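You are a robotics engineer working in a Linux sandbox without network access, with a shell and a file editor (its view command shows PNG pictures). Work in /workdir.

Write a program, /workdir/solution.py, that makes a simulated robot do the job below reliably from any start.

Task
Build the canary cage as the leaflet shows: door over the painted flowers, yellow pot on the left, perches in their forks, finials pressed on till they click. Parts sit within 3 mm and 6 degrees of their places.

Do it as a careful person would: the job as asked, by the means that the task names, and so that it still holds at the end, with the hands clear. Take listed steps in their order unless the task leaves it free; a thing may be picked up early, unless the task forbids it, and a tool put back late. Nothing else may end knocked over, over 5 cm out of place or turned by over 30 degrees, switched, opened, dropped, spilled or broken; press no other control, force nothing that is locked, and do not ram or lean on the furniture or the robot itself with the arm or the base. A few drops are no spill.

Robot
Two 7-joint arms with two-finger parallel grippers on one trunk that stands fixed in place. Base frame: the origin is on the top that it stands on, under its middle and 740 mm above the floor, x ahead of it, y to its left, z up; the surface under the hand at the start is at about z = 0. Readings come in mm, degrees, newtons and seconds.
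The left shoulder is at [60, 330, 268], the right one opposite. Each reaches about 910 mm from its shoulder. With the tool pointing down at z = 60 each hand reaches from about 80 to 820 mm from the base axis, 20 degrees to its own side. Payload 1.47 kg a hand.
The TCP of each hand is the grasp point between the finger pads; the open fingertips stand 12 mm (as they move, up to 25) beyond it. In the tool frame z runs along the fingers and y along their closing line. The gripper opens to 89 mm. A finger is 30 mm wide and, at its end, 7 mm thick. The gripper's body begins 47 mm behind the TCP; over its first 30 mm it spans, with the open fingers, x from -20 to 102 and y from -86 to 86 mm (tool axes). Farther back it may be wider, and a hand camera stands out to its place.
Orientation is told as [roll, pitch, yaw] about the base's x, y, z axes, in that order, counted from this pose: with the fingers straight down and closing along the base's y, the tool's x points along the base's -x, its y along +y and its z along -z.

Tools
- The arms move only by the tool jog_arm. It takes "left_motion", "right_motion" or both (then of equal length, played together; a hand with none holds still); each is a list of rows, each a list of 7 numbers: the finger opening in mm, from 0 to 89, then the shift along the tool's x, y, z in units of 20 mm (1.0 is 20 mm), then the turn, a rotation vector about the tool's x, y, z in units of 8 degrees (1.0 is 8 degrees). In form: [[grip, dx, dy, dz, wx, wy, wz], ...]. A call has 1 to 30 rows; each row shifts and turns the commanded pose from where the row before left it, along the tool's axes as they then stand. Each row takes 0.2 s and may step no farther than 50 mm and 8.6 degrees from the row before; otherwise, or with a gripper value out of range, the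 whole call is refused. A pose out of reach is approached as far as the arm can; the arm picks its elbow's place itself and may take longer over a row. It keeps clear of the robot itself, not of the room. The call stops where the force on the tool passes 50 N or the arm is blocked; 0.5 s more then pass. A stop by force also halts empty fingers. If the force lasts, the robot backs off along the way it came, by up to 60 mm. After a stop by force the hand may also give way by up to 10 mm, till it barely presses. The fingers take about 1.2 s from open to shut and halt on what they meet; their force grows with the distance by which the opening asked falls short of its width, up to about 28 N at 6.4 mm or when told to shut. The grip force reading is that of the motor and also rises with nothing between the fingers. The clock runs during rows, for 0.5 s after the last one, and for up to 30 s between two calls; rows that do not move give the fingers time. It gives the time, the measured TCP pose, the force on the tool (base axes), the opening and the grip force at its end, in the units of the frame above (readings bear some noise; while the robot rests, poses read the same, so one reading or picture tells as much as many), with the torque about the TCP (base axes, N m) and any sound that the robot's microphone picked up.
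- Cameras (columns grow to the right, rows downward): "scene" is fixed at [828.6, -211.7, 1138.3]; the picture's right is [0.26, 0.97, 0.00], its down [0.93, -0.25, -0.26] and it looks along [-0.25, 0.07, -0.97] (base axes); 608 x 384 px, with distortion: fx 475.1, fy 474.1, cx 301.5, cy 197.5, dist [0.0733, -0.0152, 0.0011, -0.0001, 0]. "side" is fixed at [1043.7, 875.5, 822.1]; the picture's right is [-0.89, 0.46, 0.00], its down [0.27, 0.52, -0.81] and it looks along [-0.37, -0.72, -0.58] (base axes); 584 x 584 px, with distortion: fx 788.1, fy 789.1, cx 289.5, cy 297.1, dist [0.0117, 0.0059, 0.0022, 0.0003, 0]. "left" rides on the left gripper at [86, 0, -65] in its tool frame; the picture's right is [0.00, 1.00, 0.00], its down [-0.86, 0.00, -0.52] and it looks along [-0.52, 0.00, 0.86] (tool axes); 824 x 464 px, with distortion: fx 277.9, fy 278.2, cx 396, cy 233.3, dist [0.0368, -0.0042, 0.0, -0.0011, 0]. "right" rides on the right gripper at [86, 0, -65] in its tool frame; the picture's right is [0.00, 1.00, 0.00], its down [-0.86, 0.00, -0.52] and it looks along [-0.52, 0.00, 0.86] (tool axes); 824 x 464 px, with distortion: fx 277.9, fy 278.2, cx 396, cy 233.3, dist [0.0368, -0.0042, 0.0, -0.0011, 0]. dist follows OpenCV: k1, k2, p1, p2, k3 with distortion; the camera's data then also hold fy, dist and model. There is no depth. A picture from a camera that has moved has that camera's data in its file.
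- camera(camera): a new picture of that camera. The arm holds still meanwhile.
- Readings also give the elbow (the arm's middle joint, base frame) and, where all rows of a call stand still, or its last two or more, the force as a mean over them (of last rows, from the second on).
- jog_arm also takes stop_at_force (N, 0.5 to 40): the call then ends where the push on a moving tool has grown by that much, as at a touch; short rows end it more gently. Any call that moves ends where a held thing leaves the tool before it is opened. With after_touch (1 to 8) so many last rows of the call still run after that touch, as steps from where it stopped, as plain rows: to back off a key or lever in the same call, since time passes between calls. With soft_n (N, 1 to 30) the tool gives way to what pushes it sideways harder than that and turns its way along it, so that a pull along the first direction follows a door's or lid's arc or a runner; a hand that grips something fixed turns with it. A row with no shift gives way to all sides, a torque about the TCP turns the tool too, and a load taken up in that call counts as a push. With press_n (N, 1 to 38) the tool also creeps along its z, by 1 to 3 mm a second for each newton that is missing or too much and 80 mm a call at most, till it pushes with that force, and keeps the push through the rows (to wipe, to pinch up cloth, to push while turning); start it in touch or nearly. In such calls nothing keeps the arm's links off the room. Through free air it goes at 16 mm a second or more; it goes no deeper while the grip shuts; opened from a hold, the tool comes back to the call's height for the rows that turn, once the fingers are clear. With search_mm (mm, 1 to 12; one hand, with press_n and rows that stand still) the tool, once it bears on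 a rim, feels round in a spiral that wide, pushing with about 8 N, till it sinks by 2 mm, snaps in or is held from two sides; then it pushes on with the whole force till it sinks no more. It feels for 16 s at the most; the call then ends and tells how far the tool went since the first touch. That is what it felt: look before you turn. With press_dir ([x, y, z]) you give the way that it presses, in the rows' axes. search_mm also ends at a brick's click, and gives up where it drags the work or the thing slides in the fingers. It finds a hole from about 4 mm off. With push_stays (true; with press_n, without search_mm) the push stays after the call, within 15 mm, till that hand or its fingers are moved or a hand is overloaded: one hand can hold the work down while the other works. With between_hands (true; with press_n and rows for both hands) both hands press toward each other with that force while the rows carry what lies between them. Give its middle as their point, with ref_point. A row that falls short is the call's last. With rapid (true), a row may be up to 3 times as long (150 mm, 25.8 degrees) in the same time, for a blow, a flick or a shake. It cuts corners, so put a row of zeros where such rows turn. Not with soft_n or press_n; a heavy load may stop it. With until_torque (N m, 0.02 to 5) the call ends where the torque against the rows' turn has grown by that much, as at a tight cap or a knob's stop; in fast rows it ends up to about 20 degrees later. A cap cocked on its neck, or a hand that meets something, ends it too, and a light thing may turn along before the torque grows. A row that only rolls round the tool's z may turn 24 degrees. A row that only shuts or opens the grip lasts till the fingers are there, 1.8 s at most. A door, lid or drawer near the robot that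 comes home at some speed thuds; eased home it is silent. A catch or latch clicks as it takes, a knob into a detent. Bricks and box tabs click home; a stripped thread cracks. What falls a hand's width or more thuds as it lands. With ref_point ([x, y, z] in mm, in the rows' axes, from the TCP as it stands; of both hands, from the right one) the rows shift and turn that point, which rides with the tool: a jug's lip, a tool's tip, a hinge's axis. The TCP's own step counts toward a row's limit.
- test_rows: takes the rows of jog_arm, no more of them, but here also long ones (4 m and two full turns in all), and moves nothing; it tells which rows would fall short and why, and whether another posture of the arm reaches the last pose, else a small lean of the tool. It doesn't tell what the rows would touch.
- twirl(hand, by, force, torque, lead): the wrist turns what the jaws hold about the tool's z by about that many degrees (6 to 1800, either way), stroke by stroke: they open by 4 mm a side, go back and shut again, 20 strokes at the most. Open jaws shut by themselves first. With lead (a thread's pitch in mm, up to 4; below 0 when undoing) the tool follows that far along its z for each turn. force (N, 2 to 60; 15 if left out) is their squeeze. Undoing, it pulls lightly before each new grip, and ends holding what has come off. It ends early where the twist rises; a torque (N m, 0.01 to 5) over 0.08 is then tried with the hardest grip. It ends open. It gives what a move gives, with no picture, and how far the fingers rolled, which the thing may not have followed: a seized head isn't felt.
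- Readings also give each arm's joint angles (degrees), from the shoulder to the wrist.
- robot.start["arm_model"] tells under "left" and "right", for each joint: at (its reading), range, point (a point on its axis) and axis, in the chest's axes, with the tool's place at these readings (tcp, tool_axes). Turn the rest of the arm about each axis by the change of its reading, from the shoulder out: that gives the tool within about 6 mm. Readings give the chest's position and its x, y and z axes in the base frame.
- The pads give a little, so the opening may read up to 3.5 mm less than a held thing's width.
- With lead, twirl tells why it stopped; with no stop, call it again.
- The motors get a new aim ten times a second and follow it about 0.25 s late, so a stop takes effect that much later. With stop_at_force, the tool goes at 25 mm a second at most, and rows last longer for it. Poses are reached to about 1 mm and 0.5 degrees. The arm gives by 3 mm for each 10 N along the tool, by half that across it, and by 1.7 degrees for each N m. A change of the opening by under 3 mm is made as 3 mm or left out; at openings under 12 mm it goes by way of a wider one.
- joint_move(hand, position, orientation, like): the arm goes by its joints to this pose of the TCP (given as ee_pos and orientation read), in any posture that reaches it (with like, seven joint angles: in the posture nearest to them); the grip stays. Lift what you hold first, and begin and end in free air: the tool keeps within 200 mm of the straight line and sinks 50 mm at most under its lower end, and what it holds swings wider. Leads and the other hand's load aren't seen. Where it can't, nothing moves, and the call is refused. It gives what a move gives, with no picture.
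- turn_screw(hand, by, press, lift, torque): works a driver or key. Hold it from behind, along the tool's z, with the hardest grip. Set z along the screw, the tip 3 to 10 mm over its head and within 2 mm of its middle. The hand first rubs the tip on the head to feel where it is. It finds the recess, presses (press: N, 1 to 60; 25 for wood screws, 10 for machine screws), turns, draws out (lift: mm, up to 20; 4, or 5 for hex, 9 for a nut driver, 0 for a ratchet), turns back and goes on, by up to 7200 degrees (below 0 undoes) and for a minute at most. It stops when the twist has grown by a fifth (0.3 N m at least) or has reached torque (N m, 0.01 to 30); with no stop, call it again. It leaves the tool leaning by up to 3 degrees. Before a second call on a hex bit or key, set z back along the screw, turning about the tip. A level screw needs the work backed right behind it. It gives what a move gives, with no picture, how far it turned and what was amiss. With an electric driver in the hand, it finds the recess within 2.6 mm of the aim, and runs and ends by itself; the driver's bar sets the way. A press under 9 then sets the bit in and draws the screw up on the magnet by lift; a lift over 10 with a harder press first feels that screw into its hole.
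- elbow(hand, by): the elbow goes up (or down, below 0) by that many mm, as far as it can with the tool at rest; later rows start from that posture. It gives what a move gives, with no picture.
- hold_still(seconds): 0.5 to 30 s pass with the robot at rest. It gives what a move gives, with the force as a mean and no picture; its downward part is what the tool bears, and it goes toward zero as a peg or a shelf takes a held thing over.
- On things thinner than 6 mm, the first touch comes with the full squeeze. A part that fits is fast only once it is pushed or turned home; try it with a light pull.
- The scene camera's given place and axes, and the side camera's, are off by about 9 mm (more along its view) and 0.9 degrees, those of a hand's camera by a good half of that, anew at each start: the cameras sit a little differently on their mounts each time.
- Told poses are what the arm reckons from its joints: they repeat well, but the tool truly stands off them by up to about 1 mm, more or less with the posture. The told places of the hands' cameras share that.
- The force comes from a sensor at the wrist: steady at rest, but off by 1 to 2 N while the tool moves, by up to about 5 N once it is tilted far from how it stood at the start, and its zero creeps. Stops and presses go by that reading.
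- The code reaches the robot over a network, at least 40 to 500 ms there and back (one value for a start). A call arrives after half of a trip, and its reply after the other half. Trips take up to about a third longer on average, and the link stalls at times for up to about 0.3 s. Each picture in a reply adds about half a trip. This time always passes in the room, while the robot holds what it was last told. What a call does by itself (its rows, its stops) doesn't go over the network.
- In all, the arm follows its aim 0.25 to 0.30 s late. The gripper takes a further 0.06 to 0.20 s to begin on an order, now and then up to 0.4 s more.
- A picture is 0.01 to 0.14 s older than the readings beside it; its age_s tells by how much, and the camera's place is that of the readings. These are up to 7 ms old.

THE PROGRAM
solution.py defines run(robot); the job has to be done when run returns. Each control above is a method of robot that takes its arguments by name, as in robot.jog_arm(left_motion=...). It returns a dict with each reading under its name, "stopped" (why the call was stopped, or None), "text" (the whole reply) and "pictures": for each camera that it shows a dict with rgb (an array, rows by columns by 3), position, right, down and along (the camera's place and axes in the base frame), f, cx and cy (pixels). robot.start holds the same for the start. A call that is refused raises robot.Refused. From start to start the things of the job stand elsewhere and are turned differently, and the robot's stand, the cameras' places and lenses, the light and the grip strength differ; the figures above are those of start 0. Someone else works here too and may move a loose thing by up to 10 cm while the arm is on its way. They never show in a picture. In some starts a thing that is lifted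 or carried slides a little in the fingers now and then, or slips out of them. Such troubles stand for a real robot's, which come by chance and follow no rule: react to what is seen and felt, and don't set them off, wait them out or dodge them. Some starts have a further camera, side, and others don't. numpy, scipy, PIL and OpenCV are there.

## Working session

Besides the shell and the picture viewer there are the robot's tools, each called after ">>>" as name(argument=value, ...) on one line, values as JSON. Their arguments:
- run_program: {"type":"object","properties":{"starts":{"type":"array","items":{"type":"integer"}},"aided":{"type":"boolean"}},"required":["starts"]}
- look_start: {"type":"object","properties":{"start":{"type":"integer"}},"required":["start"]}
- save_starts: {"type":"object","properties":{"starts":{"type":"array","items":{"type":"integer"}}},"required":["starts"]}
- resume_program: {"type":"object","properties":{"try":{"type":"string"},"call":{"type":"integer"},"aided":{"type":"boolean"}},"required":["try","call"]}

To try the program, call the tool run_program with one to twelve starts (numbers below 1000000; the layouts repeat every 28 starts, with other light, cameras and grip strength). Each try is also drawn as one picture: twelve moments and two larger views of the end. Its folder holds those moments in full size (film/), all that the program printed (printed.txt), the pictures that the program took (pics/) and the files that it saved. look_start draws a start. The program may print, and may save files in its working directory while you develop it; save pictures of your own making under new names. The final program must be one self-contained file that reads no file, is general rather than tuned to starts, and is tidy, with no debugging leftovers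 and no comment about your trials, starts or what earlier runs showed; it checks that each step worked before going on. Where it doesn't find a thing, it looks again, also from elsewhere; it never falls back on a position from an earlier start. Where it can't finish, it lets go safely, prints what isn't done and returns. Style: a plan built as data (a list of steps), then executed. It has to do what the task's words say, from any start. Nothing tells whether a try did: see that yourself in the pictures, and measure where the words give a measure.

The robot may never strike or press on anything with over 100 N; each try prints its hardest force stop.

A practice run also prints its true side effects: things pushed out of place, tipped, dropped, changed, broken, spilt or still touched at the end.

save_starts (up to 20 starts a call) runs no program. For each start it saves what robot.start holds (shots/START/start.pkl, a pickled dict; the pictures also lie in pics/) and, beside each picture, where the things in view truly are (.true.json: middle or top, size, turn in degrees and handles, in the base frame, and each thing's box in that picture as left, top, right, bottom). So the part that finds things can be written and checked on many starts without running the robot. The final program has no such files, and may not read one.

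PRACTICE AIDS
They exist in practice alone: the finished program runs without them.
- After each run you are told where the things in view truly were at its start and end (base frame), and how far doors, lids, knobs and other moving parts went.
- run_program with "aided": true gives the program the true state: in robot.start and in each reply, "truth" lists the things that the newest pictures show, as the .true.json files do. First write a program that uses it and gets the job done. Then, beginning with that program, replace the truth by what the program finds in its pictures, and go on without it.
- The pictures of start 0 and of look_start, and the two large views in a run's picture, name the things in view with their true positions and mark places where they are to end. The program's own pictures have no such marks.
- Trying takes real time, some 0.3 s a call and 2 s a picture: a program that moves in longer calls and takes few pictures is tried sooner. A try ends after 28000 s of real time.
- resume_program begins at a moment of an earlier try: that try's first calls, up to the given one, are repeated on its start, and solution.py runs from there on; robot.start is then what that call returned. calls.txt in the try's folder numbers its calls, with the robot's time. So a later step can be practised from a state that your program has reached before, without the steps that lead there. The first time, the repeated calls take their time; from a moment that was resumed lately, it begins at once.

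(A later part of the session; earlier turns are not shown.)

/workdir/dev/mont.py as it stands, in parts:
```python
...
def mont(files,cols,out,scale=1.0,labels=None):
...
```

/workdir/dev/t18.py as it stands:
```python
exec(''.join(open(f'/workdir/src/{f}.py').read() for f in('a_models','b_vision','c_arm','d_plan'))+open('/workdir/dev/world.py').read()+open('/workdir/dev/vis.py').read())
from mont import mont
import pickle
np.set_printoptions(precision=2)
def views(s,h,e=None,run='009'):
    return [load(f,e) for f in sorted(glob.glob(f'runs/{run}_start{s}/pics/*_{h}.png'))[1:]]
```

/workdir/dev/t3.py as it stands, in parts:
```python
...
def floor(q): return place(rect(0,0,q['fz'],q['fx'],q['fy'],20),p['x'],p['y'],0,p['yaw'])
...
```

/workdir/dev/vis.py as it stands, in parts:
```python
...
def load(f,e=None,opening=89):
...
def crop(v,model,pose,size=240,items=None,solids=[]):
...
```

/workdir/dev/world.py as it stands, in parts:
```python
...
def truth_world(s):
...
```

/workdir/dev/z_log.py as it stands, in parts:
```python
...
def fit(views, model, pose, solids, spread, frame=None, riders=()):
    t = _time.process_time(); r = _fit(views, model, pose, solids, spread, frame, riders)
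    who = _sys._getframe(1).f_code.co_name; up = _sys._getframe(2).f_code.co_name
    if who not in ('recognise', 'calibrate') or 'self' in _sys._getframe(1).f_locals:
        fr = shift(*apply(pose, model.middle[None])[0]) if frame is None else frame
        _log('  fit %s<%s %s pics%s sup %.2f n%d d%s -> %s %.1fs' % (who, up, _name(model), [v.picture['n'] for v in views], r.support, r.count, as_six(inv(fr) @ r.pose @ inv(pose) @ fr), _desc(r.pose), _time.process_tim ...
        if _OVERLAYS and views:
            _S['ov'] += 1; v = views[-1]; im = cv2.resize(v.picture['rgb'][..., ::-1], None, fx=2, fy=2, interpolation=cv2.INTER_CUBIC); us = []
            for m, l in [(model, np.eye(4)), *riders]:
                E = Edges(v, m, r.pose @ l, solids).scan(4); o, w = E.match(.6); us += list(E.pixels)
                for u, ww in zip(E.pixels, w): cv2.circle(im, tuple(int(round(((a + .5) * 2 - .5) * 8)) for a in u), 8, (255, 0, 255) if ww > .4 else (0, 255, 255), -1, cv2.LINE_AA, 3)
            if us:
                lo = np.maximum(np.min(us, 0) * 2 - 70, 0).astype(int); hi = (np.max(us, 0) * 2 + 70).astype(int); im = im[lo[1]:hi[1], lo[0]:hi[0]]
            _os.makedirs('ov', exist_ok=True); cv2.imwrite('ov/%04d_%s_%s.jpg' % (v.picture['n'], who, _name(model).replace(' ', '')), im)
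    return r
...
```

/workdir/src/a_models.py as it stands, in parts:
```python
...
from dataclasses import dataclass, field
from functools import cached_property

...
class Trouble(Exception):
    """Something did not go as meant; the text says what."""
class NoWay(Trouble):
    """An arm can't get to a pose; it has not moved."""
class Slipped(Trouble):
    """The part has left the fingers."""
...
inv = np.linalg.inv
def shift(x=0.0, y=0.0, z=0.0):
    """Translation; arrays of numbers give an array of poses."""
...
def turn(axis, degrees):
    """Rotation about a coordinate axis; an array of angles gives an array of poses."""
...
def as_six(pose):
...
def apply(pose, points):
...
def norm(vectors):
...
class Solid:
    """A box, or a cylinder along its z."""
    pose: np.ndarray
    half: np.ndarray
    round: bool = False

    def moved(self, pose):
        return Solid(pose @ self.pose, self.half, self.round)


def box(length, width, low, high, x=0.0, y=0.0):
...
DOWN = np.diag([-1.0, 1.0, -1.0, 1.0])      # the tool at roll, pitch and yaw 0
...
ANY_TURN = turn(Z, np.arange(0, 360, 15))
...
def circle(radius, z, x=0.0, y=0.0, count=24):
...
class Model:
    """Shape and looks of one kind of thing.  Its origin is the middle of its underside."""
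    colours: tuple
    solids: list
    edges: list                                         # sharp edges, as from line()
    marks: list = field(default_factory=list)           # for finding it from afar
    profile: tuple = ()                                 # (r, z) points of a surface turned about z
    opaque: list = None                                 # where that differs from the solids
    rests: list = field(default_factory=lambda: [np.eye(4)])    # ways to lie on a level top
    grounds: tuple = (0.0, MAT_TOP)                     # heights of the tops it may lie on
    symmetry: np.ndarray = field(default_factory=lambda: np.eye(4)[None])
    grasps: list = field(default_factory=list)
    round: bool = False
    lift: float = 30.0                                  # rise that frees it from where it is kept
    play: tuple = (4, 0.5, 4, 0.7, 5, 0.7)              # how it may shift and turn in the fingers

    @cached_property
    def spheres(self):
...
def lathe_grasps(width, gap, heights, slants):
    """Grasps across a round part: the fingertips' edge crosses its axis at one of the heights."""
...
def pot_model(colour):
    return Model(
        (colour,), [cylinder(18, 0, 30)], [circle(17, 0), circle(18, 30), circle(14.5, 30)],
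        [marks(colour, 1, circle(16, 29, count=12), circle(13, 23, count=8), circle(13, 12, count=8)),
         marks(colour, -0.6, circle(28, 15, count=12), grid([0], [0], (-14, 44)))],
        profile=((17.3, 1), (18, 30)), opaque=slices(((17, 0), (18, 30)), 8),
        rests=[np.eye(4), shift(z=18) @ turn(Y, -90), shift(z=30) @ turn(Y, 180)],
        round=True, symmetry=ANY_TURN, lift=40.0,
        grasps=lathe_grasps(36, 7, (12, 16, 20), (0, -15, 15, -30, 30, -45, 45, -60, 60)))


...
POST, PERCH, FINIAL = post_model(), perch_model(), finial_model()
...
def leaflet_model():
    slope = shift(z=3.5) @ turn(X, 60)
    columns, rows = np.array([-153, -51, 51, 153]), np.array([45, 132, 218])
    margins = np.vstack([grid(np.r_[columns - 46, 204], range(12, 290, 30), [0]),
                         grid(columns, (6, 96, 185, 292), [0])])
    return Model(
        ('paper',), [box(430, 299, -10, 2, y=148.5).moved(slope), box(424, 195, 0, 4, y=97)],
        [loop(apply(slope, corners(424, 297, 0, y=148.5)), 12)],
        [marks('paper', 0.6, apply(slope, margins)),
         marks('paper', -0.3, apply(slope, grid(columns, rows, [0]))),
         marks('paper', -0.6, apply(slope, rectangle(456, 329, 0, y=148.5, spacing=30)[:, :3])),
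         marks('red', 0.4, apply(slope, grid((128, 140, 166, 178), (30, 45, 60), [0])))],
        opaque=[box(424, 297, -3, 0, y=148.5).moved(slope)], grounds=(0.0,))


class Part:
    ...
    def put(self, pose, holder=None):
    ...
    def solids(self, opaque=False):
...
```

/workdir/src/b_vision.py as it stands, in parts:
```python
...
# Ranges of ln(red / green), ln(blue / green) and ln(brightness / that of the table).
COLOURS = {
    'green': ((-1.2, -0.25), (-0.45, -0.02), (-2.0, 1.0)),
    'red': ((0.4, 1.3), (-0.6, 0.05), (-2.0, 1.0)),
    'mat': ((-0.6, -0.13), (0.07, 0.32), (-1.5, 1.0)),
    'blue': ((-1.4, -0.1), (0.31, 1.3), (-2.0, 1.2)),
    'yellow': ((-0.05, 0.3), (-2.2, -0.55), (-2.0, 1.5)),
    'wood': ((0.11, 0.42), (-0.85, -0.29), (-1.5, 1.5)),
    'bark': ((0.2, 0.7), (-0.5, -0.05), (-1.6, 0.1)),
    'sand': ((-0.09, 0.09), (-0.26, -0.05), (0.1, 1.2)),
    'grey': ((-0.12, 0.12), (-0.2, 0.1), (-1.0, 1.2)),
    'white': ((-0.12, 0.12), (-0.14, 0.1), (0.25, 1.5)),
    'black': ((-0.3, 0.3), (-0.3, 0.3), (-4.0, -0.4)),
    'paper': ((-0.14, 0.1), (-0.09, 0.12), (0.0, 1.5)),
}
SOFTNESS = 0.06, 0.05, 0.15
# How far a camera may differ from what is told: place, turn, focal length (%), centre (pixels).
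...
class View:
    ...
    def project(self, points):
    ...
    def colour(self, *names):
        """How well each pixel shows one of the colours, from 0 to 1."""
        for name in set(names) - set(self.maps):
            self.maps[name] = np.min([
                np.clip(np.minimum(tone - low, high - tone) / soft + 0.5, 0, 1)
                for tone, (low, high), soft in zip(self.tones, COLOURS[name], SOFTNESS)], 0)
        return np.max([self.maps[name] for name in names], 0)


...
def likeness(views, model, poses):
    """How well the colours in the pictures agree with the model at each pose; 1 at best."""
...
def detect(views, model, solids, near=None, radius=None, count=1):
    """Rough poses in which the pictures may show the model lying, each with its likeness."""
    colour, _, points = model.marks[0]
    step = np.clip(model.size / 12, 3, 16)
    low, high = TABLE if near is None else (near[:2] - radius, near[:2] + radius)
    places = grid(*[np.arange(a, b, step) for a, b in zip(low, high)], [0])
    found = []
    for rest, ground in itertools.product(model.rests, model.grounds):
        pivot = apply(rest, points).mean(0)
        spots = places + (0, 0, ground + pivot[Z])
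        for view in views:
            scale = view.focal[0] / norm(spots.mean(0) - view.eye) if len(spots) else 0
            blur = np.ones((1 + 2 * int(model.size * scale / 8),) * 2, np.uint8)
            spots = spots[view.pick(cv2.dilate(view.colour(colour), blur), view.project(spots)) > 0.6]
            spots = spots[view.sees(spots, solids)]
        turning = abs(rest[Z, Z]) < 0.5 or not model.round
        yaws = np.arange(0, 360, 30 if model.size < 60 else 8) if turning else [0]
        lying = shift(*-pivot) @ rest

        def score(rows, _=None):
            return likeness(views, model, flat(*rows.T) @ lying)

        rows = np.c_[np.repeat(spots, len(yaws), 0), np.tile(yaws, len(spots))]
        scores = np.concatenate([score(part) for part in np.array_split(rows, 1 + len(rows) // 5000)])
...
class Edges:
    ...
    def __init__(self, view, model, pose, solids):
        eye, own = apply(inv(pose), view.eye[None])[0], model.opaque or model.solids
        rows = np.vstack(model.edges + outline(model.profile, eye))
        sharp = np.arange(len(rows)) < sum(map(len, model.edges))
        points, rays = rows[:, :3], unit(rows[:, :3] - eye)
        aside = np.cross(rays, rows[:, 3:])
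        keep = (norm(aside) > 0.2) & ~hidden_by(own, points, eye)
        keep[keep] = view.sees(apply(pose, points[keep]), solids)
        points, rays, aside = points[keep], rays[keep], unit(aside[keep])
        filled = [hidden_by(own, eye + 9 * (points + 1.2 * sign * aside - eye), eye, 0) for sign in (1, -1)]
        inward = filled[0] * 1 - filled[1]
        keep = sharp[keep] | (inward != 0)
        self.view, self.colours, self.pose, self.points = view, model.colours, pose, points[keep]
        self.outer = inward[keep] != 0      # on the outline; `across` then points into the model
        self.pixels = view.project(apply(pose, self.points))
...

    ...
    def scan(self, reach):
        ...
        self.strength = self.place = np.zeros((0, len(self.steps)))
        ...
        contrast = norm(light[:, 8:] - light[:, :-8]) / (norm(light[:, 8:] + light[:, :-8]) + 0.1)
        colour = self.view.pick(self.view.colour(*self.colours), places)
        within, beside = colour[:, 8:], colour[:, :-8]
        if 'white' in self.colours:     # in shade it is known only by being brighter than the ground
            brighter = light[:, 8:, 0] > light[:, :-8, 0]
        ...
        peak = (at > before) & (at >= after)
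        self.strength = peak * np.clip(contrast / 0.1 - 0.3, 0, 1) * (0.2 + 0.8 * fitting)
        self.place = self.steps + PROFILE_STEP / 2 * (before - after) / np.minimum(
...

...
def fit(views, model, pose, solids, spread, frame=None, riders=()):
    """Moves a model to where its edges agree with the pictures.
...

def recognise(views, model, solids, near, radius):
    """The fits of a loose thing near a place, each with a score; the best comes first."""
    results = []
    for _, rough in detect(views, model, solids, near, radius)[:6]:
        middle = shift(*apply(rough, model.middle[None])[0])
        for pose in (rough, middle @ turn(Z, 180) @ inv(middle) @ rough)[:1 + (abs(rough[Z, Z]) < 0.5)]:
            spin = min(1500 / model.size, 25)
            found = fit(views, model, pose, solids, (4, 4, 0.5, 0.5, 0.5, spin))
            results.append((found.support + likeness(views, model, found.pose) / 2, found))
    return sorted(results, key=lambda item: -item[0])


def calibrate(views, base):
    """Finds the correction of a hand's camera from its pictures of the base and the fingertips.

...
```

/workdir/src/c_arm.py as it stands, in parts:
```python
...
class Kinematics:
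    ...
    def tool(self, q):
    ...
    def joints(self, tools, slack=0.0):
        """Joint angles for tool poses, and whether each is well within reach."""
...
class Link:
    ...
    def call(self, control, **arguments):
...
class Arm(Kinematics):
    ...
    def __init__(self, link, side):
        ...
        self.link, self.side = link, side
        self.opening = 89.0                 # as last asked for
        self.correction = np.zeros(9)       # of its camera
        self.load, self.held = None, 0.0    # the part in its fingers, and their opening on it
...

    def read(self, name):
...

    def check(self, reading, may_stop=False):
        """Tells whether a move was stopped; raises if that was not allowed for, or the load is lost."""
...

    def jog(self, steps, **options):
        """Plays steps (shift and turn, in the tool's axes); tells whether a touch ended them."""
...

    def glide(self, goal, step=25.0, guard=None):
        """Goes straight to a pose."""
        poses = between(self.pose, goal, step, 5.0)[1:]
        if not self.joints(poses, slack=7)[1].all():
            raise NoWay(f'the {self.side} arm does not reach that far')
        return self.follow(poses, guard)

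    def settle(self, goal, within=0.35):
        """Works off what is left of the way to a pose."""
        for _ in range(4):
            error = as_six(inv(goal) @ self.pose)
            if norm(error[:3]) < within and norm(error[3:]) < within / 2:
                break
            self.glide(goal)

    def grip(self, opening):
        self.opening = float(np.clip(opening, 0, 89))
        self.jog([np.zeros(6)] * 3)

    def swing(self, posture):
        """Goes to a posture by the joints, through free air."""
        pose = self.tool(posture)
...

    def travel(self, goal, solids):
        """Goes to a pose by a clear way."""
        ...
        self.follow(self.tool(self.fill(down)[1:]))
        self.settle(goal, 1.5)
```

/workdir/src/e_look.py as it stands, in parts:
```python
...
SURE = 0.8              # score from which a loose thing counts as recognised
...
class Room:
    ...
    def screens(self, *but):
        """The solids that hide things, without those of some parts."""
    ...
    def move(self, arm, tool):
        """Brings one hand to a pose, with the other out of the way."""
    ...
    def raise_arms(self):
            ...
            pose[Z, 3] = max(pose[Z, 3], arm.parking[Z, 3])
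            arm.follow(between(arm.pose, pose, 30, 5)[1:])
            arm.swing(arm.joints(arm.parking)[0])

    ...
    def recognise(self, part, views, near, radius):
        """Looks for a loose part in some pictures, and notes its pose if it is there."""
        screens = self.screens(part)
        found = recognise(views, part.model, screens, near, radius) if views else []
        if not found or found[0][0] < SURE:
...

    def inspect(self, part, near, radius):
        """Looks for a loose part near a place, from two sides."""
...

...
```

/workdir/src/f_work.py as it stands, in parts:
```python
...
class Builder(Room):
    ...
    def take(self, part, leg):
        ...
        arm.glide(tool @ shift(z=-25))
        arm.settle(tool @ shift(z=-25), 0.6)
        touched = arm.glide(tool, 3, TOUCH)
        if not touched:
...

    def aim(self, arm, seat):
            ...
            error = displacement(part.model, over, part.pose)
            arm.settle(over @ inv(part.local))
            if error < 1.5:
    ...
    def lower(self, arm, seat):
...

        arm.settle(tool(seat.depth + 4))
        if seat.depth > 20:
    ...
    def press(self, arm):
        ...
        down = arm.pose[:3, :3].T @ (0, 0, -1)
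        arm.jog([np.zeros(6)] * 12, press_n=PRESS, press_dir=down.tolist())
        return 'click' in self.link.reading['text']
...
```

View /workdir/v/m0.png

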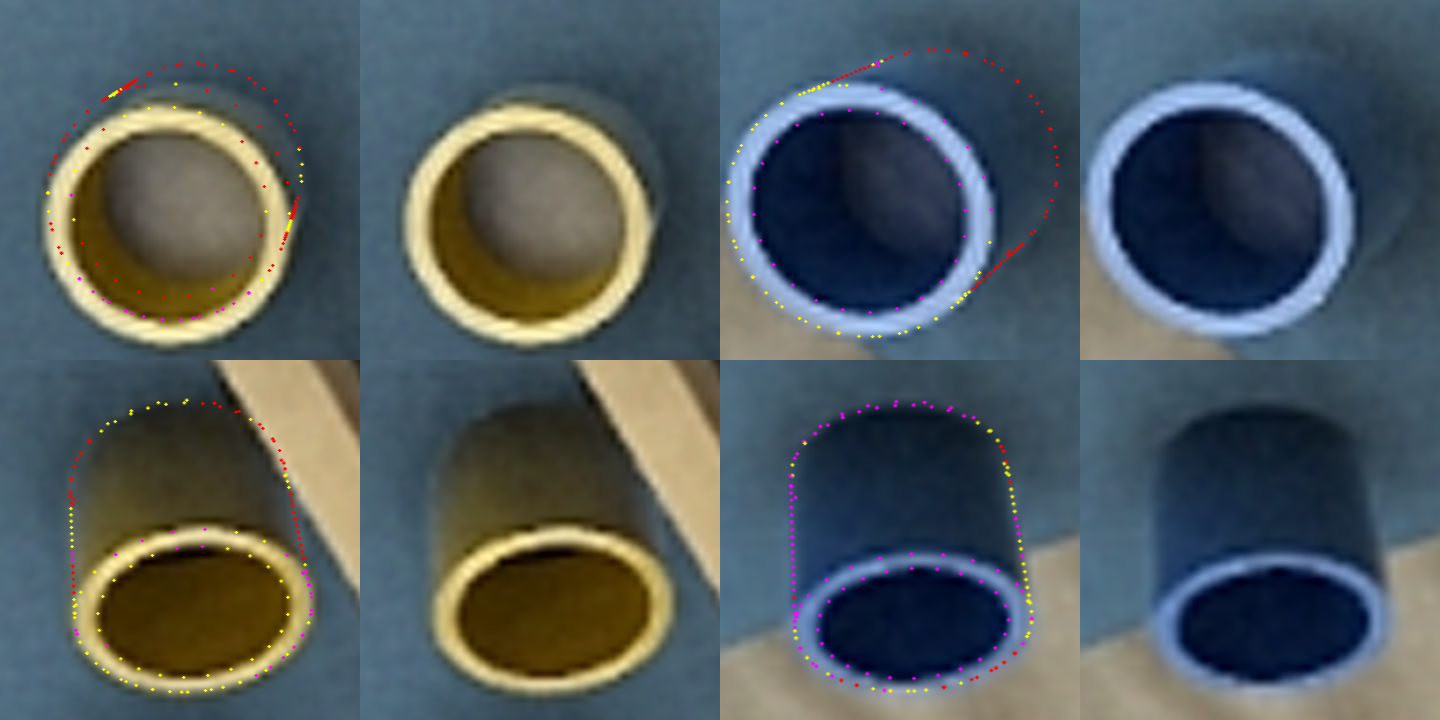

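```bash
cd /workdir && cat > dev/ed.py <<'E'
A,B,C,D,E_,F=['/workdir/src/%s.py'%n for n in('a_models','b_vision','c_arm','d_plan','e_look','f_work')]
def sub(f,a,b):
    s=open(f).read();assert s.count(a)==1,(f,a,s.count(a));open(f,'w').write(s.replace(a,b))
def between(f,a,b,new):
    s=open(f).read();assert s.count(a)==1,(f,a,s.count(a));i=s.index(a);j=len(s) if b is None else s.index(b,i);open(f,'w').write(s[:i]+new+s[j:])
E
python - <<'E'
exec(open('/workdir/dev/ed.py').read())
sub(A,"    round: bool = False\n    lift","    round: bool = False\n    glossy: bool = False                                # its colour may not show at its edges\n    lift")
sub(A,"round=True, symmetry=ANY_TURN, lift=40.0,\n        grasps=lathe_grasps(36","round=True, glossy=True, symmetry=ANY_TURN, lift=40.0,\n        grasps=lathe_grasps(36")
sub(A,"[circle(17, 0), circle(18, 30), circle(14.5, 30)]","[circle(17, 0), circle(18, 30, count=40), circle(14.5, 30, count=40)]")
sub(A,"opaque=[box(424, 297, -3, 0, y=148.5).moved(slope)]","opaque=[box(444, 317, -3, 12, y=148.5).moved(slope)]")
between(B,"COLOURS = {","SOFTNESS",'''COLOURS = {
    'green': [((-1.2, -0.25), (-0.45, -0.02), (-2.0, 1.0))],
    'red': [((0.4, 1.3), (-0.6, 0.05), (-2.0, 1.0))],
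    'mat': [((-0.6, -0.13), (0.07, 0.32), (-1.5, 1.0))],
    'blue': [((-1.4, -0.1), (0.31, 1.3), (-2.0, 1.2)), ((-0.3, -0.08), (0.16, 0.4), (0.35, 1.2))],
    'yellow': [((-0.05, 0.35), (-2.2, -0.6), (-2.0, 1.5)), ((-0.02, 0.12), (-0.7, -0.25), (0.2, 1.5))],
    'wood': [((0.11, 0.42), (-0.85, -0.29), (-1.5, 1.5))],
    'bark': [((0.2, 0.7), (-0.5, -0.05), (-1.6, 0.1))],
    'sand': [((-0.09, 0.09), (-0.26, -0.05), (0.1, 1.2))],
    'grey': [((-0.12, 0.12), (-0.2, 0.1), (-1.0, 1.2))],
    'white': [((-0.12, 0.12), (-0.14, 0.1), (0.25, 1.5))],
    'black': [((-0.3, 0.3), (-0.3, 0.3), (-4.0, -0.4))],
    'paper': [((-0.14, 0.1), (-0.09, 0.12), (0.0, 1.5))],
}
''')
sub(B,'''            self.maps[name] = np.min([
                np.clip(np.minimum(tone - low, high - tone) / soft + 0.5, 0, 1)
                for tone, (low, high), soft in zip(self.tones, COLOURS[name], SOFTNESS)], 0)
        return np.max([self.maps[name] for name in names], 0)''','''            within = [[np.minimum(tone - low, high - tone) / soft
                       for tone, (low, high), soft in zip(self.tones, ranges, SOFTNESS)]
                      for ranges in COLOURS[name]]
            self.maps[name] = np.clip(np.min(within, 1).max(0) + 0.5, 0, 1)
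        return reduce(np.maximum, [self.maps[name] for name in names])''')
sub(A,"from functools import cached_property","from functools import cached_property, reduce")
sub(B,'''        keep = sharp[keep] | (inward != 0)
        self.view, self.colours, self.pose, self.points = view, model.colours, pose, points[keep]
''','''        keep = np.flatnonzero(sharp[keep] | (inward != 0))
        cells = np.floor(view.project(apply(pose, points[keep])) / 1.5)
        keep = keep[np.unique(cells @ (1, 4096), return_index=True)[1]]
        self.view, self.model, self.pose, self.points = view, model, pose, points[keep]
''')
sub(B,"self.view.colour(*self.colours), places)","self.view.colour(*self.model.colours), places)")
sub(B,"if 'white' in self.colours:     # in","if self.model is FINIAL:        # in")
sub(B,'''        self.strength = peak * np.clip(contrast / 0.1 - 0.3, 0, 1) * (0.2 + 0.8 * fitting)''','''        least = 0.8 if self.model.glossy else 0.2
        self.strength = peak * np.clip(contrast / 0.1 - 0.3, 0, 1) * (least + (1 - least) * fitting)''')
between(B,"def recognise(","def calibrate(",'''def recognise(views, model, solids, near, radius):
    """The fits of a loose thing near a place, each with a score; the best comes first."""
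    count, results = 1 if radius < model.size else 3, []
    for _, rough in detect(views, model, solids, near, radius, count)[:6 * count]:
        middle = shift(*apply(rough, model.middle[None])[0])
        lying = abs(rough[Z, Z]) < 0.5
        for pose in (rough, middle @ turn(Z, 180) @ inv(middle) @ rough)[:1 + lying]:
            found = fit(views, model, pose, solids, (4, 4, 0.5, 0.5, 0.5, min(1500 / model.size, 25)))
            evidence = found.support * found.count / (found.count + 12)
            results.append((evidence + likeness(views, model, found.pose) / 2, found))
    return sorted(results, key=lambda item: -item[0])


''')
# commanded pose
between(C,"    def check(self, reading","    def glide(",'''    def move(self, control, aim, **arguments):
        """Makes a call that moves the arm to a pose; tells whether it was stopped on the way."""
        stopped = self.link.call(control, **arguments)['stopped']
        astray = norm((self.pose - aim)[:3, 3]) > 6
        self.aim = self.pose if stopped or astray or 'press_n' in arguments else aim
        if self.load is not None and ('left the tool' in str(stopped) or self.width < self.held - 4):
            raise Slipped(f'it slipped out of the {self.side} hand')
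        if stopped and not {'stop_at_force', 'press_n'} & set(arguments):
            raise Trouble(f'the {self.side} arm was stopped: {stopped}')
        return bool(stopped)

    def follow(self, poses, **options):
        """Moves through poses, one row of motion for each; tells whether a touch ended that."""
        for first in range(0, len(poses), 30):
            way = np.array([self.aim, *poses[first:first + 30]])
            rows = [[self.opening, *(as_six(step) / (20, 20, 20, 8, 8, 8)).tolist()]
                    for step in inv(way[:-1]) @ way[1:]]
            if self.move('jog_arm', way[-1], **{f'{self.side}_motion': rows}, **options):
                return True
        return False

''')
between(C,"    def glide(","    def travel(",'''    def glide(self, goal, step=25.0, guard=None):
        """Goes straight to a pose.  With a guard (N), a touch ends the move and True is returned."""
        poses = between(self.aim, goal, step, 5.0)[1:]
        if not self.joints(poses, slack=7)[1].all():
            raise NoWay(f'the {self.side} arm does not reach that far')
        return self.follow(poses, **({'stop_at_force': guard} if guard else {}))

    def grip(self, opening):
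        opening = float(np.clip(opening, 0, 89))
        if opening != self.opening:
            self.opening = opening
            self.follow([self.aim] * 3)

    def swing(self, posture):
        """Goes to a posture by the joints, through free air."""
        pose = self.tool(posture)
        angles = Rotation.from_matrix((pose @ DOWN)[:3, :3]).as_euler('xyz', degrees=True)
        self.move('joint_move', pose, hand=self.side, position=pose[:3, 3].tolist(),
                  orientation=angles.tolist(), like=(posture * self.mirror).tolist())

''')
sub(C,"        self.settle(goal, 1.5)\n","")
sub(C,"        self.opening = 89.0                 # as last asked for\n","        self.aim, self.opening = self.pose, 89.0        # as last asked for\n")
sub(E_,"between(arm.pose, pose, 30, 5)","between(arm.aim, pose, 30, 5)")
sub(F,"        arm.settle(tool @ shift(z=-25), 0.6)\n","")
sub(F,"arm.settle(over @ inv(part.local))","arm.glide(over @ inv(part.local))")
sub(F,"arm.settle(tool(seat.depth + 4))","arm.glide(tool(seat.depth + 4))")
sub(F,"arm.jog([np.zeros(6)] * 12, press_n","arm.follow([arm.aim] * 12, press_n")
E
cat > dev/t28.py <<'E'
exec(open('dev/t18.py').read())
C=pickle.load(open('dev/cal9.pkl','rb'));ims=[]
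for s in (0,1,2,3,7,9,12,21,25,26,28,33):
    P=truth_world(s%28);vs=views(s,'left',C[(s,'left')])[-2:]
    for n in('yellow pot','blue pot'):
        p=P[n];S=[x for q in P.values() if q is not p for x in q.solids(True)]
        r=recognise(vs,p.model,S,P['board'].middle,300)
        print(s,n[:4],*['| %.2f %.2f %d z%.1f d%s'%(sc,f.support,f.count,f.pose[2,2],np.round(apply(f.pose,p.model.middle[None])[0]-p.middle).astype(int).tolist()) for sc,f in r[:3]])
        if r:ims+=[crop(v,p.model,r[0][1].pose,150) for v in vs]
mont(ims,8,'v/m0.png')
E
python dev/t28.py
```

```text
0 yell | 0.91 0.55 196 z1.0 d[-1, 0, 0] | 0.91 0.55 197 z1.0 d[0, 0, 0] | 0.91 0.55 199 z1.0 d[0, 0, 0]
0 blue | 0.82 0.57 128 z-0.0 d[1, 1, 0] | 0.82 0.57 129 z-0.0 d[1, 1, -1] | 0.65 0.41 224 z0.0 d[1, 1, -1]
1 yell | 1.08 0.73 265 z1.0 d[0, -1, 1] | 1.07 0.72 266 z1.0 d[0, -1, 1] | 0.66 0.28 286 z0.0 d[-11, 1, 3]
1 blue | 1.02 0.63 267 z1.0 d[0, -1, 0] | 1.01 0.62 267 z1.0 d[0, -1, 0] | 1.01 0.62 265 z1.0 d[0, -1, 1]
2 yell | 1.11 0.74 250 z1.0 d[1, 2, 1] | 1.10 0.74 253 z1.0 d[1, 2, 1] | 1.10 0.74 253 z1.0 d[1, 2, 1]
2 blue | 1.04 0.69 268 z1.0 d[1, 1, 1] | 1.04 0.68 269 z1.0 d[1, 1, 1] | 1.04 0.68 271 z1.0 d[1, 1, 1]
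3 yell | 1.09 0.73 231 z1.0 d[1, -1, 1] | 1.09 0.73 228 z1.0 d[1, -1, 1] | 0.79 0.54 159 z-1.0 d[1, 0, 2]
3 blue | 1.02 0.69 273 z1.0 d[1, -1, 1] | 1.02 0.69 270 z1.0 d[1, -1, 1] | 1.02 0.69 273 z1.0 d[1, -1, 1]
7 yell | 1.05 0.69 261 z1.0 d[0, 0, 0] | 1.04 0.69 262 z1.0 d[0, 0, 0] | 1.03 0.68 264 z1.0 d[0, 0, 0]
7 blue | 0.90 0.60 282 z1.0 d[0, 0, 0] | 0.90 0.60 279 z1.0 d[0, 0, 0] | 0.89 0.59 282 z1.0 d[0, 0, 0]
9 yell | 0.96 0.66 260 z1.0 d[1, -1, 0] | 0.95 0.65 260 z1.0 d[1, -1, 0] | 0.95 0.65 261 z1.0 d[1, -1, 0]
9 blue | 0.67 0.35 139 z-0.0 d[3, -14, 15] | 0.66 0.29 273 z1.0 d[2, -1, -3] | 0.65 0.29 273 z1.0 d[2, -1, -3]
12 yell | 1.07 0.73 268 z1.0 d[0, 1, 1] | 1.07 0.73 267 z1.0 d[0, 1, 1] | 1.06 0.72 267 z1.0 d[0, 1, 1]
12 blue | 0.95 0.64 270 z1.0 d[0, 1, 1] | 0.94 0.62 279 z1.0 d[0, 1, 1] | 0.94 0.62 277 z1.0 d[0, 1, 1]
21 yell | 1.08 0.72 252 z1.0 d[0, 0, 0] | 1.08 0.72 253 z1.0 d[0, 0, 0] | 1.07 0.71 252 z1.0 d[0, 0, 0]
21 blue | 0.93 0.57 240 z1.0 d[1, 0, 0] | 0.92 0.58 235 z1.0 d[1, 0, 1] | 0.67 0.38 159 z-1.0 d[1, -3, 0]
25 yell | 1.07 0.69 252 z1.0 d[-1, 0, 1] | 1.06 0.69 254 z1.0 d[-1, 0, 1] | 1.06 0.69 253 z1.0 d[-1, 0, 1]
25 blue | 0.55 0.19 217 z1.0 d[-1, 2, -7] | 0.55 0.17 218 z1.0 d[2, 3, -7] | 0.54 0.18 233 z1.0 d[-1, -5, 7]
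26 yell | 1.06 0.67 243 z1.0 d[0, 1, 1] | 1.06 0.67 247 z1.0 d[0, 1, 1] | 1.06 0.67 245 z1.0 d[0, 1, 1]
26 blue | 0.94 0.56 247 z1.0 d[0, 1, 1] | 0.94 0.56 248 z1.0 d[0, 0, 1] | 0.94 0.56 249 z1.0 d[0, 0, 1]
28 yell | 1.00 0.66 190 z1.0 d[0, -1, 1] | 0.99 0.65 192 z1.0 d[0, -1, 1] | 0.98 0.64 191 z1.0 d[0, -1, 1]
28 blue | 0.88 0.61 138 z-0.0 d[0, -1, 0] | 0.62 0.25 213 z1.0 d[1, 0, -3] | 0.61 0.38 124 z0.0 d[2, 1, -1]
33 yell | 1.09 0.71 255 z1.0 d[-2, 0, 0] | 1.09 0.71 258 z1.0 d[-2, 0, 0] | 1.08 0.70 255 z1.0 d[-2, 0, 0]
33 blue | 0.99 0.60 188 z-0.0 d[-1, 2, -1] | 0.98 0.59 190 z-0.0 d[-1, 2, -1] | 0.75 0.45 292 z0.0 d[-1, 3, 0]
```

View /workdir/v/m0.png

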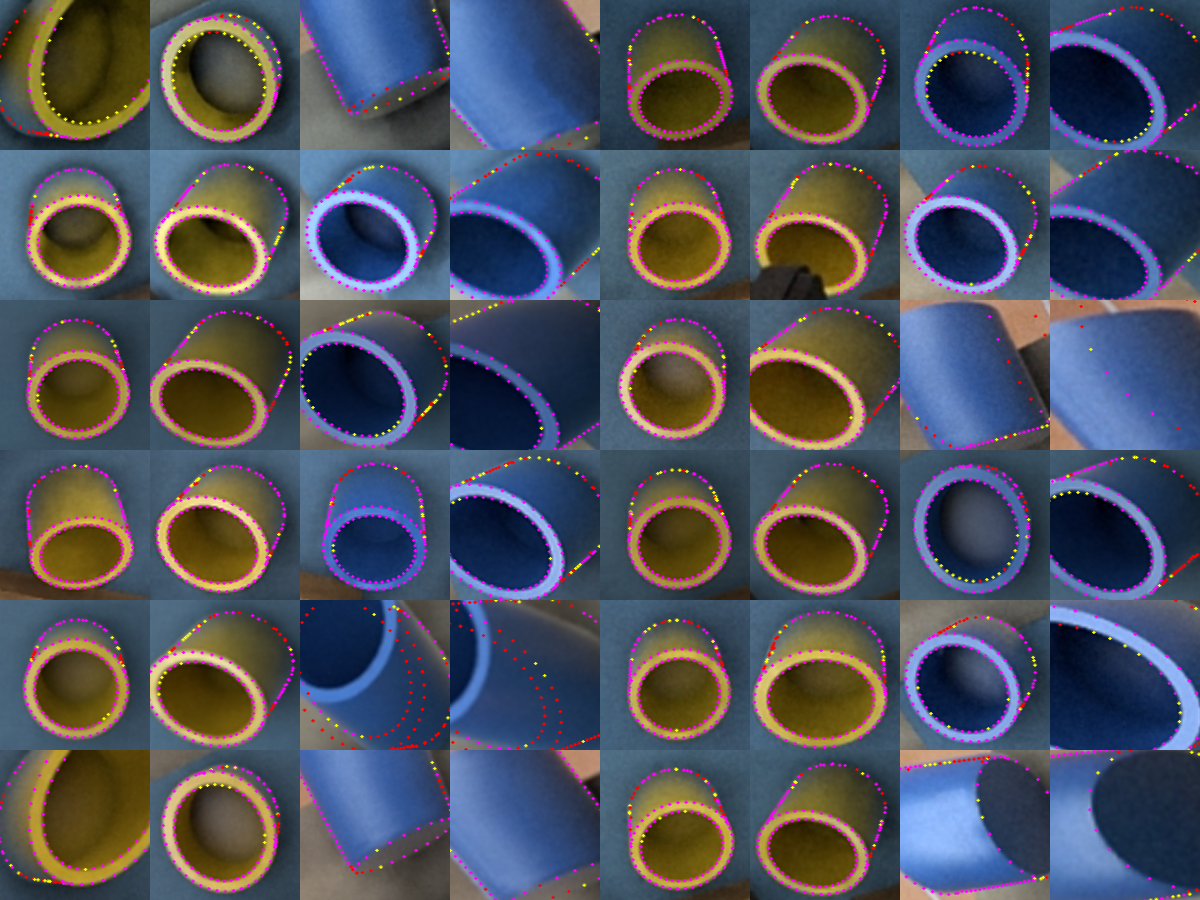

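```bash
cd /workdir && python - <<'E'
exec(open('/workdir/dev/ed.py').read())
sub(A,"""        rests=[np.eye(4), shift(z=18) @ turn(Y, -90), shift(z=30) @ turn(Y, 180)],""","""        rests=[np.eye(4), shift(z=18) @ turn(Y, -90), shift(z=30) @ turn(Y, 180)],
        leanings=[shift(z=10) @ turn(Y, -35)],""")
sub(A,"""    grounds: tuple""","""    leanings: list = field(default_factory=list)        # ways to lean on the edge of a mat
    grounds: tuple""")
sub(B,"itertools.product(model.rests, model.grounds):","itertools.product(model.rests + model.leanings, model.grounds):")
sub(B,"turning = abs(rest[Z, Z]) < 0.5 or not model.round","turning = abs(rest[Z, Z]) < 0.99 or not model.round")
between(B,"def recognise(","def calibrate(",'''def recognise(views, model, solids, near, radius):
    """The fits of a loose thing near a place, each with a score; the best comes first."""
    def scored(pose, spread, handicap=0.0):
        found = fit(views, model, pose, solids, spread)
        evidence = found.support * found.count / (found.count + 12)
        return evidence + likeness(views, model, found.pose) / 2 - handicap, found

    count, results = 1 if radius < model.size else 3, []
    for _, rough in detect(views, model, solids, near, radius, count)[:8 * count]:
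        middle = shift(*apply(rough, model.middle[None])[0])
        lying = abs(rough[Z, Z]) < 0.5
        for pose in (rough, middle @ turn(Z, 180) @ inv(middle) @ rough)[:1 + lying]:
            results.append(scored(pose, (4, 4, 0.5, 0.5, 0.5, min(1500 / model.size, 25))))
    results.sort(key=lambda item: -item[0])
    if len(views) > 1:      # it may lean on something
        results += [scored(found.pose, (4, 4, 4, 10, 10, 10), 0.07) for _, found in results[:6]]
    return sorted(results, key=lambda item: -item[0])


''')
between(E_,"        screens = self.screens(part)\n        found","    def inspect",'''        found = recognise(views, part.model, self.screens(part), near, radius) if views else []
        if not found or found[0][0] < SURE:
            return False
        part.put(found[0][1].pose)
        return True

''')
sub('/workdir/dev/z_log.py',"if who not in ('recognise', 'calibrate') or","if who not in ('scored', 'calibrate') or")
E
sed -i 's/for s in (0,1,2,3,7,9,12,21,25,26,28,33):/for s in (0,9,25,33):/' dev/t28.py; python dev/t28.py | grep blue; ./build.sh dev
```

```text
0 blue | 0.87 0.66 140 z-0.0 d[0, 1, -1] | 0.86 0.66 140 z-0.0 d[0, 1, -1] | 0.82 0.57 129 z-0.0 d[1, 1, -1]
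9 blue | 0.67 0.45 174 z0.8 d[3, -16, 17] | 0.67 0.33 194 z0.8 d[2, -20, 18] | 0.64 0.28 274 z1.0 d[2, -1, -3]
25 blue | 0.86 0.53 260 z0.8 d[0, -1, 1] | 0.83 0.56 255 z0.9 d[0, -1, 1] | 0.82 0.57 250 z0.9 d[0, -1, 1]
33 blue | 0.99 0.60 188 z-0.0 d[-1, 2, -1] | 0.98 0.59 186 z-0.0 d[-2, 2, -1] | 0.93 0.61 193 z-0.1 d[-2, -5, 4]
```

>>> run_program(starts=[4,24], aided=true)

```text
start 4: the program ran to its end; ended at 186 s after 94 calls; force stops 0; side effects: none; picture: runs/012_start4/film.png
truly, at the start (base frame, mm): cage base middle [590.0, -170.0, 17.0], turned 90.0 degrees; floor tray middle [676.0, -432.0, 23.0], turned 86.0 degrees; cage roof middle [493.0, -468.0, 65.0], turned 86.0 degrees; corner post middle [430.0, 253.0, 106.0], turned 90.0 degrees; corner post middle [485.0, 253.0, 106.0], turned 90.0 degrees; corner post middle [540.0, 253.0, 106.0], turned 90.0 degrees; corner post middle [595.0, 253.0, 106.0], turned 90.0 degrees; door panel middle [570.0, 95.0, 84.0], turned 90.0 degrees; back panel middle [527.0, 95.0, 84.0], turned -90.0 degrees; end panel middle [470.0, 130.0, 84.0], turned 90.0 degrees; end panel middle [422.0, 130.0, 84.0], turned 90.0 degrees; perch middle [625.0, 65.0, 28.0], turned 90.0 degrees; perch middle [668.0, 65.0, 28.0], turned 90.0 degrees; seed pot middle [630.0, 180.0, 29.0], turned 90.0 degrees; water pot middle [667.0, 254.0, 29.0], turned -9.0 degrees; finial middle [748.0, -552.0, 15.0], turned 22.0 degrees
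truly, at the end (base frame, mm): cage base middle [590.0, -170.0, 17.0], turned 90.0 degrees; floor tray middle [647.0, -440.0, 23.0], turned 87.0 degrees; cage roof middle [493.0, -468.0, 65.0], turned 86.0 degrees; corner post middle [430.0, 253.0, 106.0], turned 90.0 degrees; corner post middle [485.0, 253.0, 106.0], turned 90.0 degrees; corner post middle [540.0, 253.0, 106.0], turned 90.0 degrees; corner post middle [595.0, 253.0, 106.0], turned 90.0 degrees; door panel middle [570.0, 95.0, 84.0], turned 90.0 degrees; back panel middle [527.0, 95.0, 84.0], turned -90.0 degrees; end panel middle [470.0, 130.0, 84.0], turned 90.0 degrees; end panel middle [422.0, 130.0, 84.0], turned 90.0 degrees; perch middle [625.0, 65.0, 28.0], turned 90.0 degrees; perch middle [668.0, 65.0, 28.0], turned 90.0 degrees; seed pot middle [630.0, 180.0, 29.0], turned 90.0 degrees; water pot middle [667.0, 254.0, 29.0], turned -9.0 degrees; finial middle [748.0, -552.0, 15.0], turned 22.0 degrees
Stopped at tray fitted : the tray is not seen in the hand

start 24: the program ran to its end; ended at 179 s after 93 calls; force stops 0; side effects: none; picture: runs/012_start24/film.png
truly, at the start (base frame, mm): cage base middle [569.0, -174.0, 17.0], turned -152.0 degrees; floor tray middle [678.0, -417.0, 23.0], turned 90.0 degrees; cage roof middle [498.0, -465.0, 65.0], turned 90.0 degrees; corner post middle [430.0, 253.0, 106.0], turned 90.0 degrees; corner post middle [485.0, 253.0, 106.0], turned 90.0 degrees; corner post middle [540.0, 253.0, 106.0], turned 90.0 degrees; corner post middle [595.0, 253.0, 106.0], turned 90.0 degrees; door panel middle [570.0, 95.0, 84.0], turned 90.0 degrees; back panel middle [527.0, 95.0, 84.0], turned -90.0 degrees; end panel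 middle [470.0, 130.0, 84.0], turned 90.0 degrees; end panel middle [422.0, 130.0, 84.0], turned 90.0 degrees; perch middle [625.0, 65.0, 28.0], turned 90.0 degrees; perch middle [668.0, 65.0, 28.0], turned 90.0 degrees; seed pot middle [630.0, 180.0, 29.0], turned 90.0 degrees; water pot middle [696.0, 199.0, 29.0], turned -74.0 degrees; finial middle [705.0, -540.0, 29.0], turned 90.0 degrees
truly, at the end (base frame, mm): cage base middle [569.0, -174.0, 17.0], turned -152.0 degrees; floor tray middle [671.0, -417.0, 23.0], turned 90.0 degrees; cage roof middle [498.0, -465.0, 65.0], turned 90.0 degrees; corner post middle [430.0, 253.0, 106.0], turned 90.0 degrees; corner post middle [485.0, 253.0, 106.0], turned 90.0 degrees; corner post middle [540.0, 253.0, 106.0], turned 90.0 degrees; corner post middle [595.0, 253.0, 106.0], turned 90.0 degrees; door panel middle [570.0, 95.0, 84.0], turned 90.0 degrees; back panel middle [527.0, 95.0, 84.0], turned -90.0 degrees; end panel middle [470.0, 130.0, 84.0], turned 90.0 degrees; end panel middle [422.0, 130.0, 84.0], turned 90.0 degrees; perch middle [625.0, 65.0, 28.0], turned 90.0 degrees; perch middle [668.0, 65.0, 28.0], turned 90.0 degrees; seed pot middle [630.0, 180.0, 29.0], turned 90.0 degrees; water pot middle [696.0, 199.0, 29.0], turned -74.0 degrees; finial middle [705.0, -540.0, 29.0], turned 90.0 degrees
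Stopped at tray fitted : it slipped out of the right hand
```

```bash
cd /workdir && for s in 4 24; do sed -n '/== 5/,$p' runs/012_start$s/log.txt | cut -c1-220; done; python -c "
import sys,glob;sys.path.insert(0,'dev')
from mont import mont
mont(sorted(glob.glob('runs/012_start4/pics/*_right.png'))[-2:]+['runs/012_start4/film.png'][:0],2,'v/m0.png')
"; ls runs/012_start24/film
```

```text
== 5 tray fitted  call 76  real 177
 > locate
   #77 t161 joi r [ 666.7 -382.6  155.1] w88.7 F[-0.1  0.6  0. ] j3=0   
   #80 t164 joi r [ 681.4 -462.7  161.8] w88.7 F[0.2 0.  0. ] j3=-0   
  recognise tray pics[79, 82] r15 1.11/0.66/437(676.3 -431.4 14.5|-93.7|[0.0, -0.0, 1.0]) 1.04/0.66/437(676.3 -431.4 14.6|-93.7|[-0.0, -0.0, 1.0]) 0.5s
 LEG tray ('right', 'final', 'grasp', array([   0. ,  -49.2,  -33.3,   -0. ,   -0. , -180. ]), 'from', '(676.3 -431.4 14.5|-93.7|[0.0, -0.0, 1.0])', 'to', '(589.5 -169.7 23.9|90.3|[0.0, -0.0, 1.0])') 0.1s
 > take
   #83 t169 jog r3 [ 681.4 -462.7  161.7] w15.1 F[ 0.1  0.  -0.1] j3=-0   
   #84 t170 joi r [ 626.3 -428.4  102.6] w15.1 F[-0.1 -0.1  0. ] j3=-1   
  fit take<g tray pics[86] sup 0.69 n189 d[ 0.3 -0.   0.3 -0.2 -0.   0.1] -> (676.6 -431.5 14.8|-93.7|[-0.0, 0.0, 1.0]) 0.1s
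   #87 t173 jog r2 [ 626.9 -428.2   72.5] w15.1 F[-0.1 -0.2  0. ] j3=-2   
   #88 t176 jog r9 [ 627.2 -428.    47.5] w15.1 F[0.  0.2 0.1] j3=-2 {'stop_at_force': 6.0}  
   #89 t178 jog r3 [ 627.5 -428.1   47.6] w0.0 F[-0.1  0.1  0.2] j3=-2   
   #90 t180 jog r5 [ 627.2 -428.2   87.1] w0.0 F[ 0.1  0.1 -0.3] j3=-2   
 > put
   #91 t182 joi r [ 647.8 -301.1   84.5] w0.0 F[ 0.   0.2 -0.2] j3=0   
   #92 t185 joi r [ 639.  -169.8   82. ] w0.0 F[-0.2  0.2  0.3] j3=1   
  fit measure_load<aim tray pics[94] sup 0.13 n131 d[ 0.2 -0.3 -2.4  5.5  0.3  0.2] -> (586.5 -169.3 56.1|89.9|[0.1, -0.0, 1.0]) 0.1s
  fit measure_load<aim tray pics[94] sup 0.14 n122 d[-3.3  0.5  4.2  9.1  1.1  1.1] -> (585.5 -171.6 52.9|88.9|[0.16, -0.02, 0.99]) 0.1s
 !! Trouble the tray is not seen in the hand
== 5 tray fitted  call 78  real 177
 > locate
   #79 t159 joi r [ 650.5 -459.1  153.6] w88.9 F[0.3 0.2 0.5] j3=1   
   #82 t161 joi r [ 670.4 -385.4  160. ] w88.9 F[-0.3 -0.3  0.4] j3=1   
  recognise tray pics[81, 84] r15 1.21/0.71/437(676.1 -416.2 13.1|90.0|[-0.0, 0.01, 1.0]) 1.14/0.72/437(676.1 -416.2 13.0|90.0|[-0.0, 0.01, 1.0]) 0.6s
 LEG tray ('right', 'final', 'grasp', array([   0. ,  -49.2,  -33.3,   -0. ,   -0. , -180. ]), 'from', '(676.1 -416.2 13.1|-90.0|[-0.0, 0.01, 1.0])', 'to', '(567.8 -174.4 24.1|28.1|[0.01, -0.0, 1.0])') 0.1s
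 > take
   #85 t166 jog r3 [ 670.3 -385.7  160.1] w15.7 F[-0.2 -0.3  0. ] j3=1   
   #86 t169 joi r [ 648.3 -400.7  127.9] w15.7 F[0.1 0.1 0.3] j3=-1   
   #87 t171 joi r [ 627.2 -415.5  101.3] w15.7 F[0.2 0.  0.1] j3=-0   
  fit take<g tray pics[89] sup 0.74 n198 d[-0.3 -1.8  0.4  0.7  0.2  0.1] -> (675.8 -417.9 13.5|90.1|[0.0, -0.0, 1.0]) 0.1s
   #90 t174 jog r2 [ 626.6 -418.1   71.9] w15.7 F[0.2 0.1 0. ] j3=-0   
   #91 t176 jog r9 [ 625.8 -418.4   46.5] w15.7 F[ 0.  -0.2 -0.1] j3=-1 {'stop_at_force': 6.0}  
   #92 t178 jog r3 [ 627.2 -418.5   46.9] w2.8 F[ 0.4 -0.3  0.6] j3=-1   
   #93 t179 jog r5 [ 627.3 -418.8   87.1] w0.0 F[ 0.2 -0.1  0. ] j3=-1  stopped in row 5 (right hand): the held thing left the tool; the commanded pose is now the measured one 
 !! Slipped it slipped out of the right hand
00_0s.png
01_11s.png
02_25s.png
03_36s.png
04_55s.png
05_67s.png
06_83s.png
07_95s.png
08_105s.png
09_124s.png
10_169s.png
11_179s.png
```

View /workdir/v/m0.png

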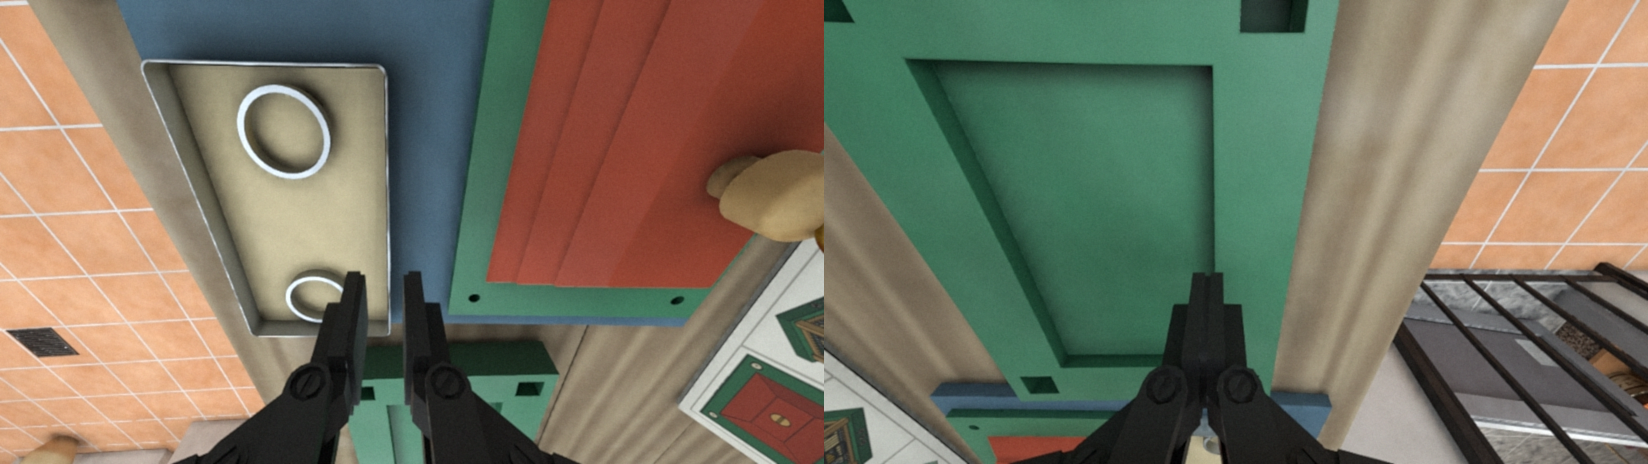

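```bash
cd /workdir && cat > solution.py <<'E'
import numpy as np
def run(robot):
    def show(r,tag):
        t=[x for x in robot.camera(camera='right')['truth'] if x['name']=='floor tray']
        print(tag,r['right_ee_pos'],r['right_grip_width'],r['right_finger_force'],t and (t[0]['centre'],t[0]['tilt']),r['stopped'] if 'stopped' in r else '')
    show(robot.start,'start')
    r=robot.jog_arm(right_motion=[[0,0,0,0,0,0,0]]*3);show(r,'shut')
    r=robot.jog_arm(right_motion=[[0,0,0,-.25,0,0,0]]*2);show(r,'up10')
    r=robot.jog_arm(right_motion=[[0,0,0,-.25,0,0,0]]*4);show(r,'up30')
    for i in range(3):
        r=robot.hold_still(seconds=8);show(r,'wait')
E
```

```text
(no output)
```

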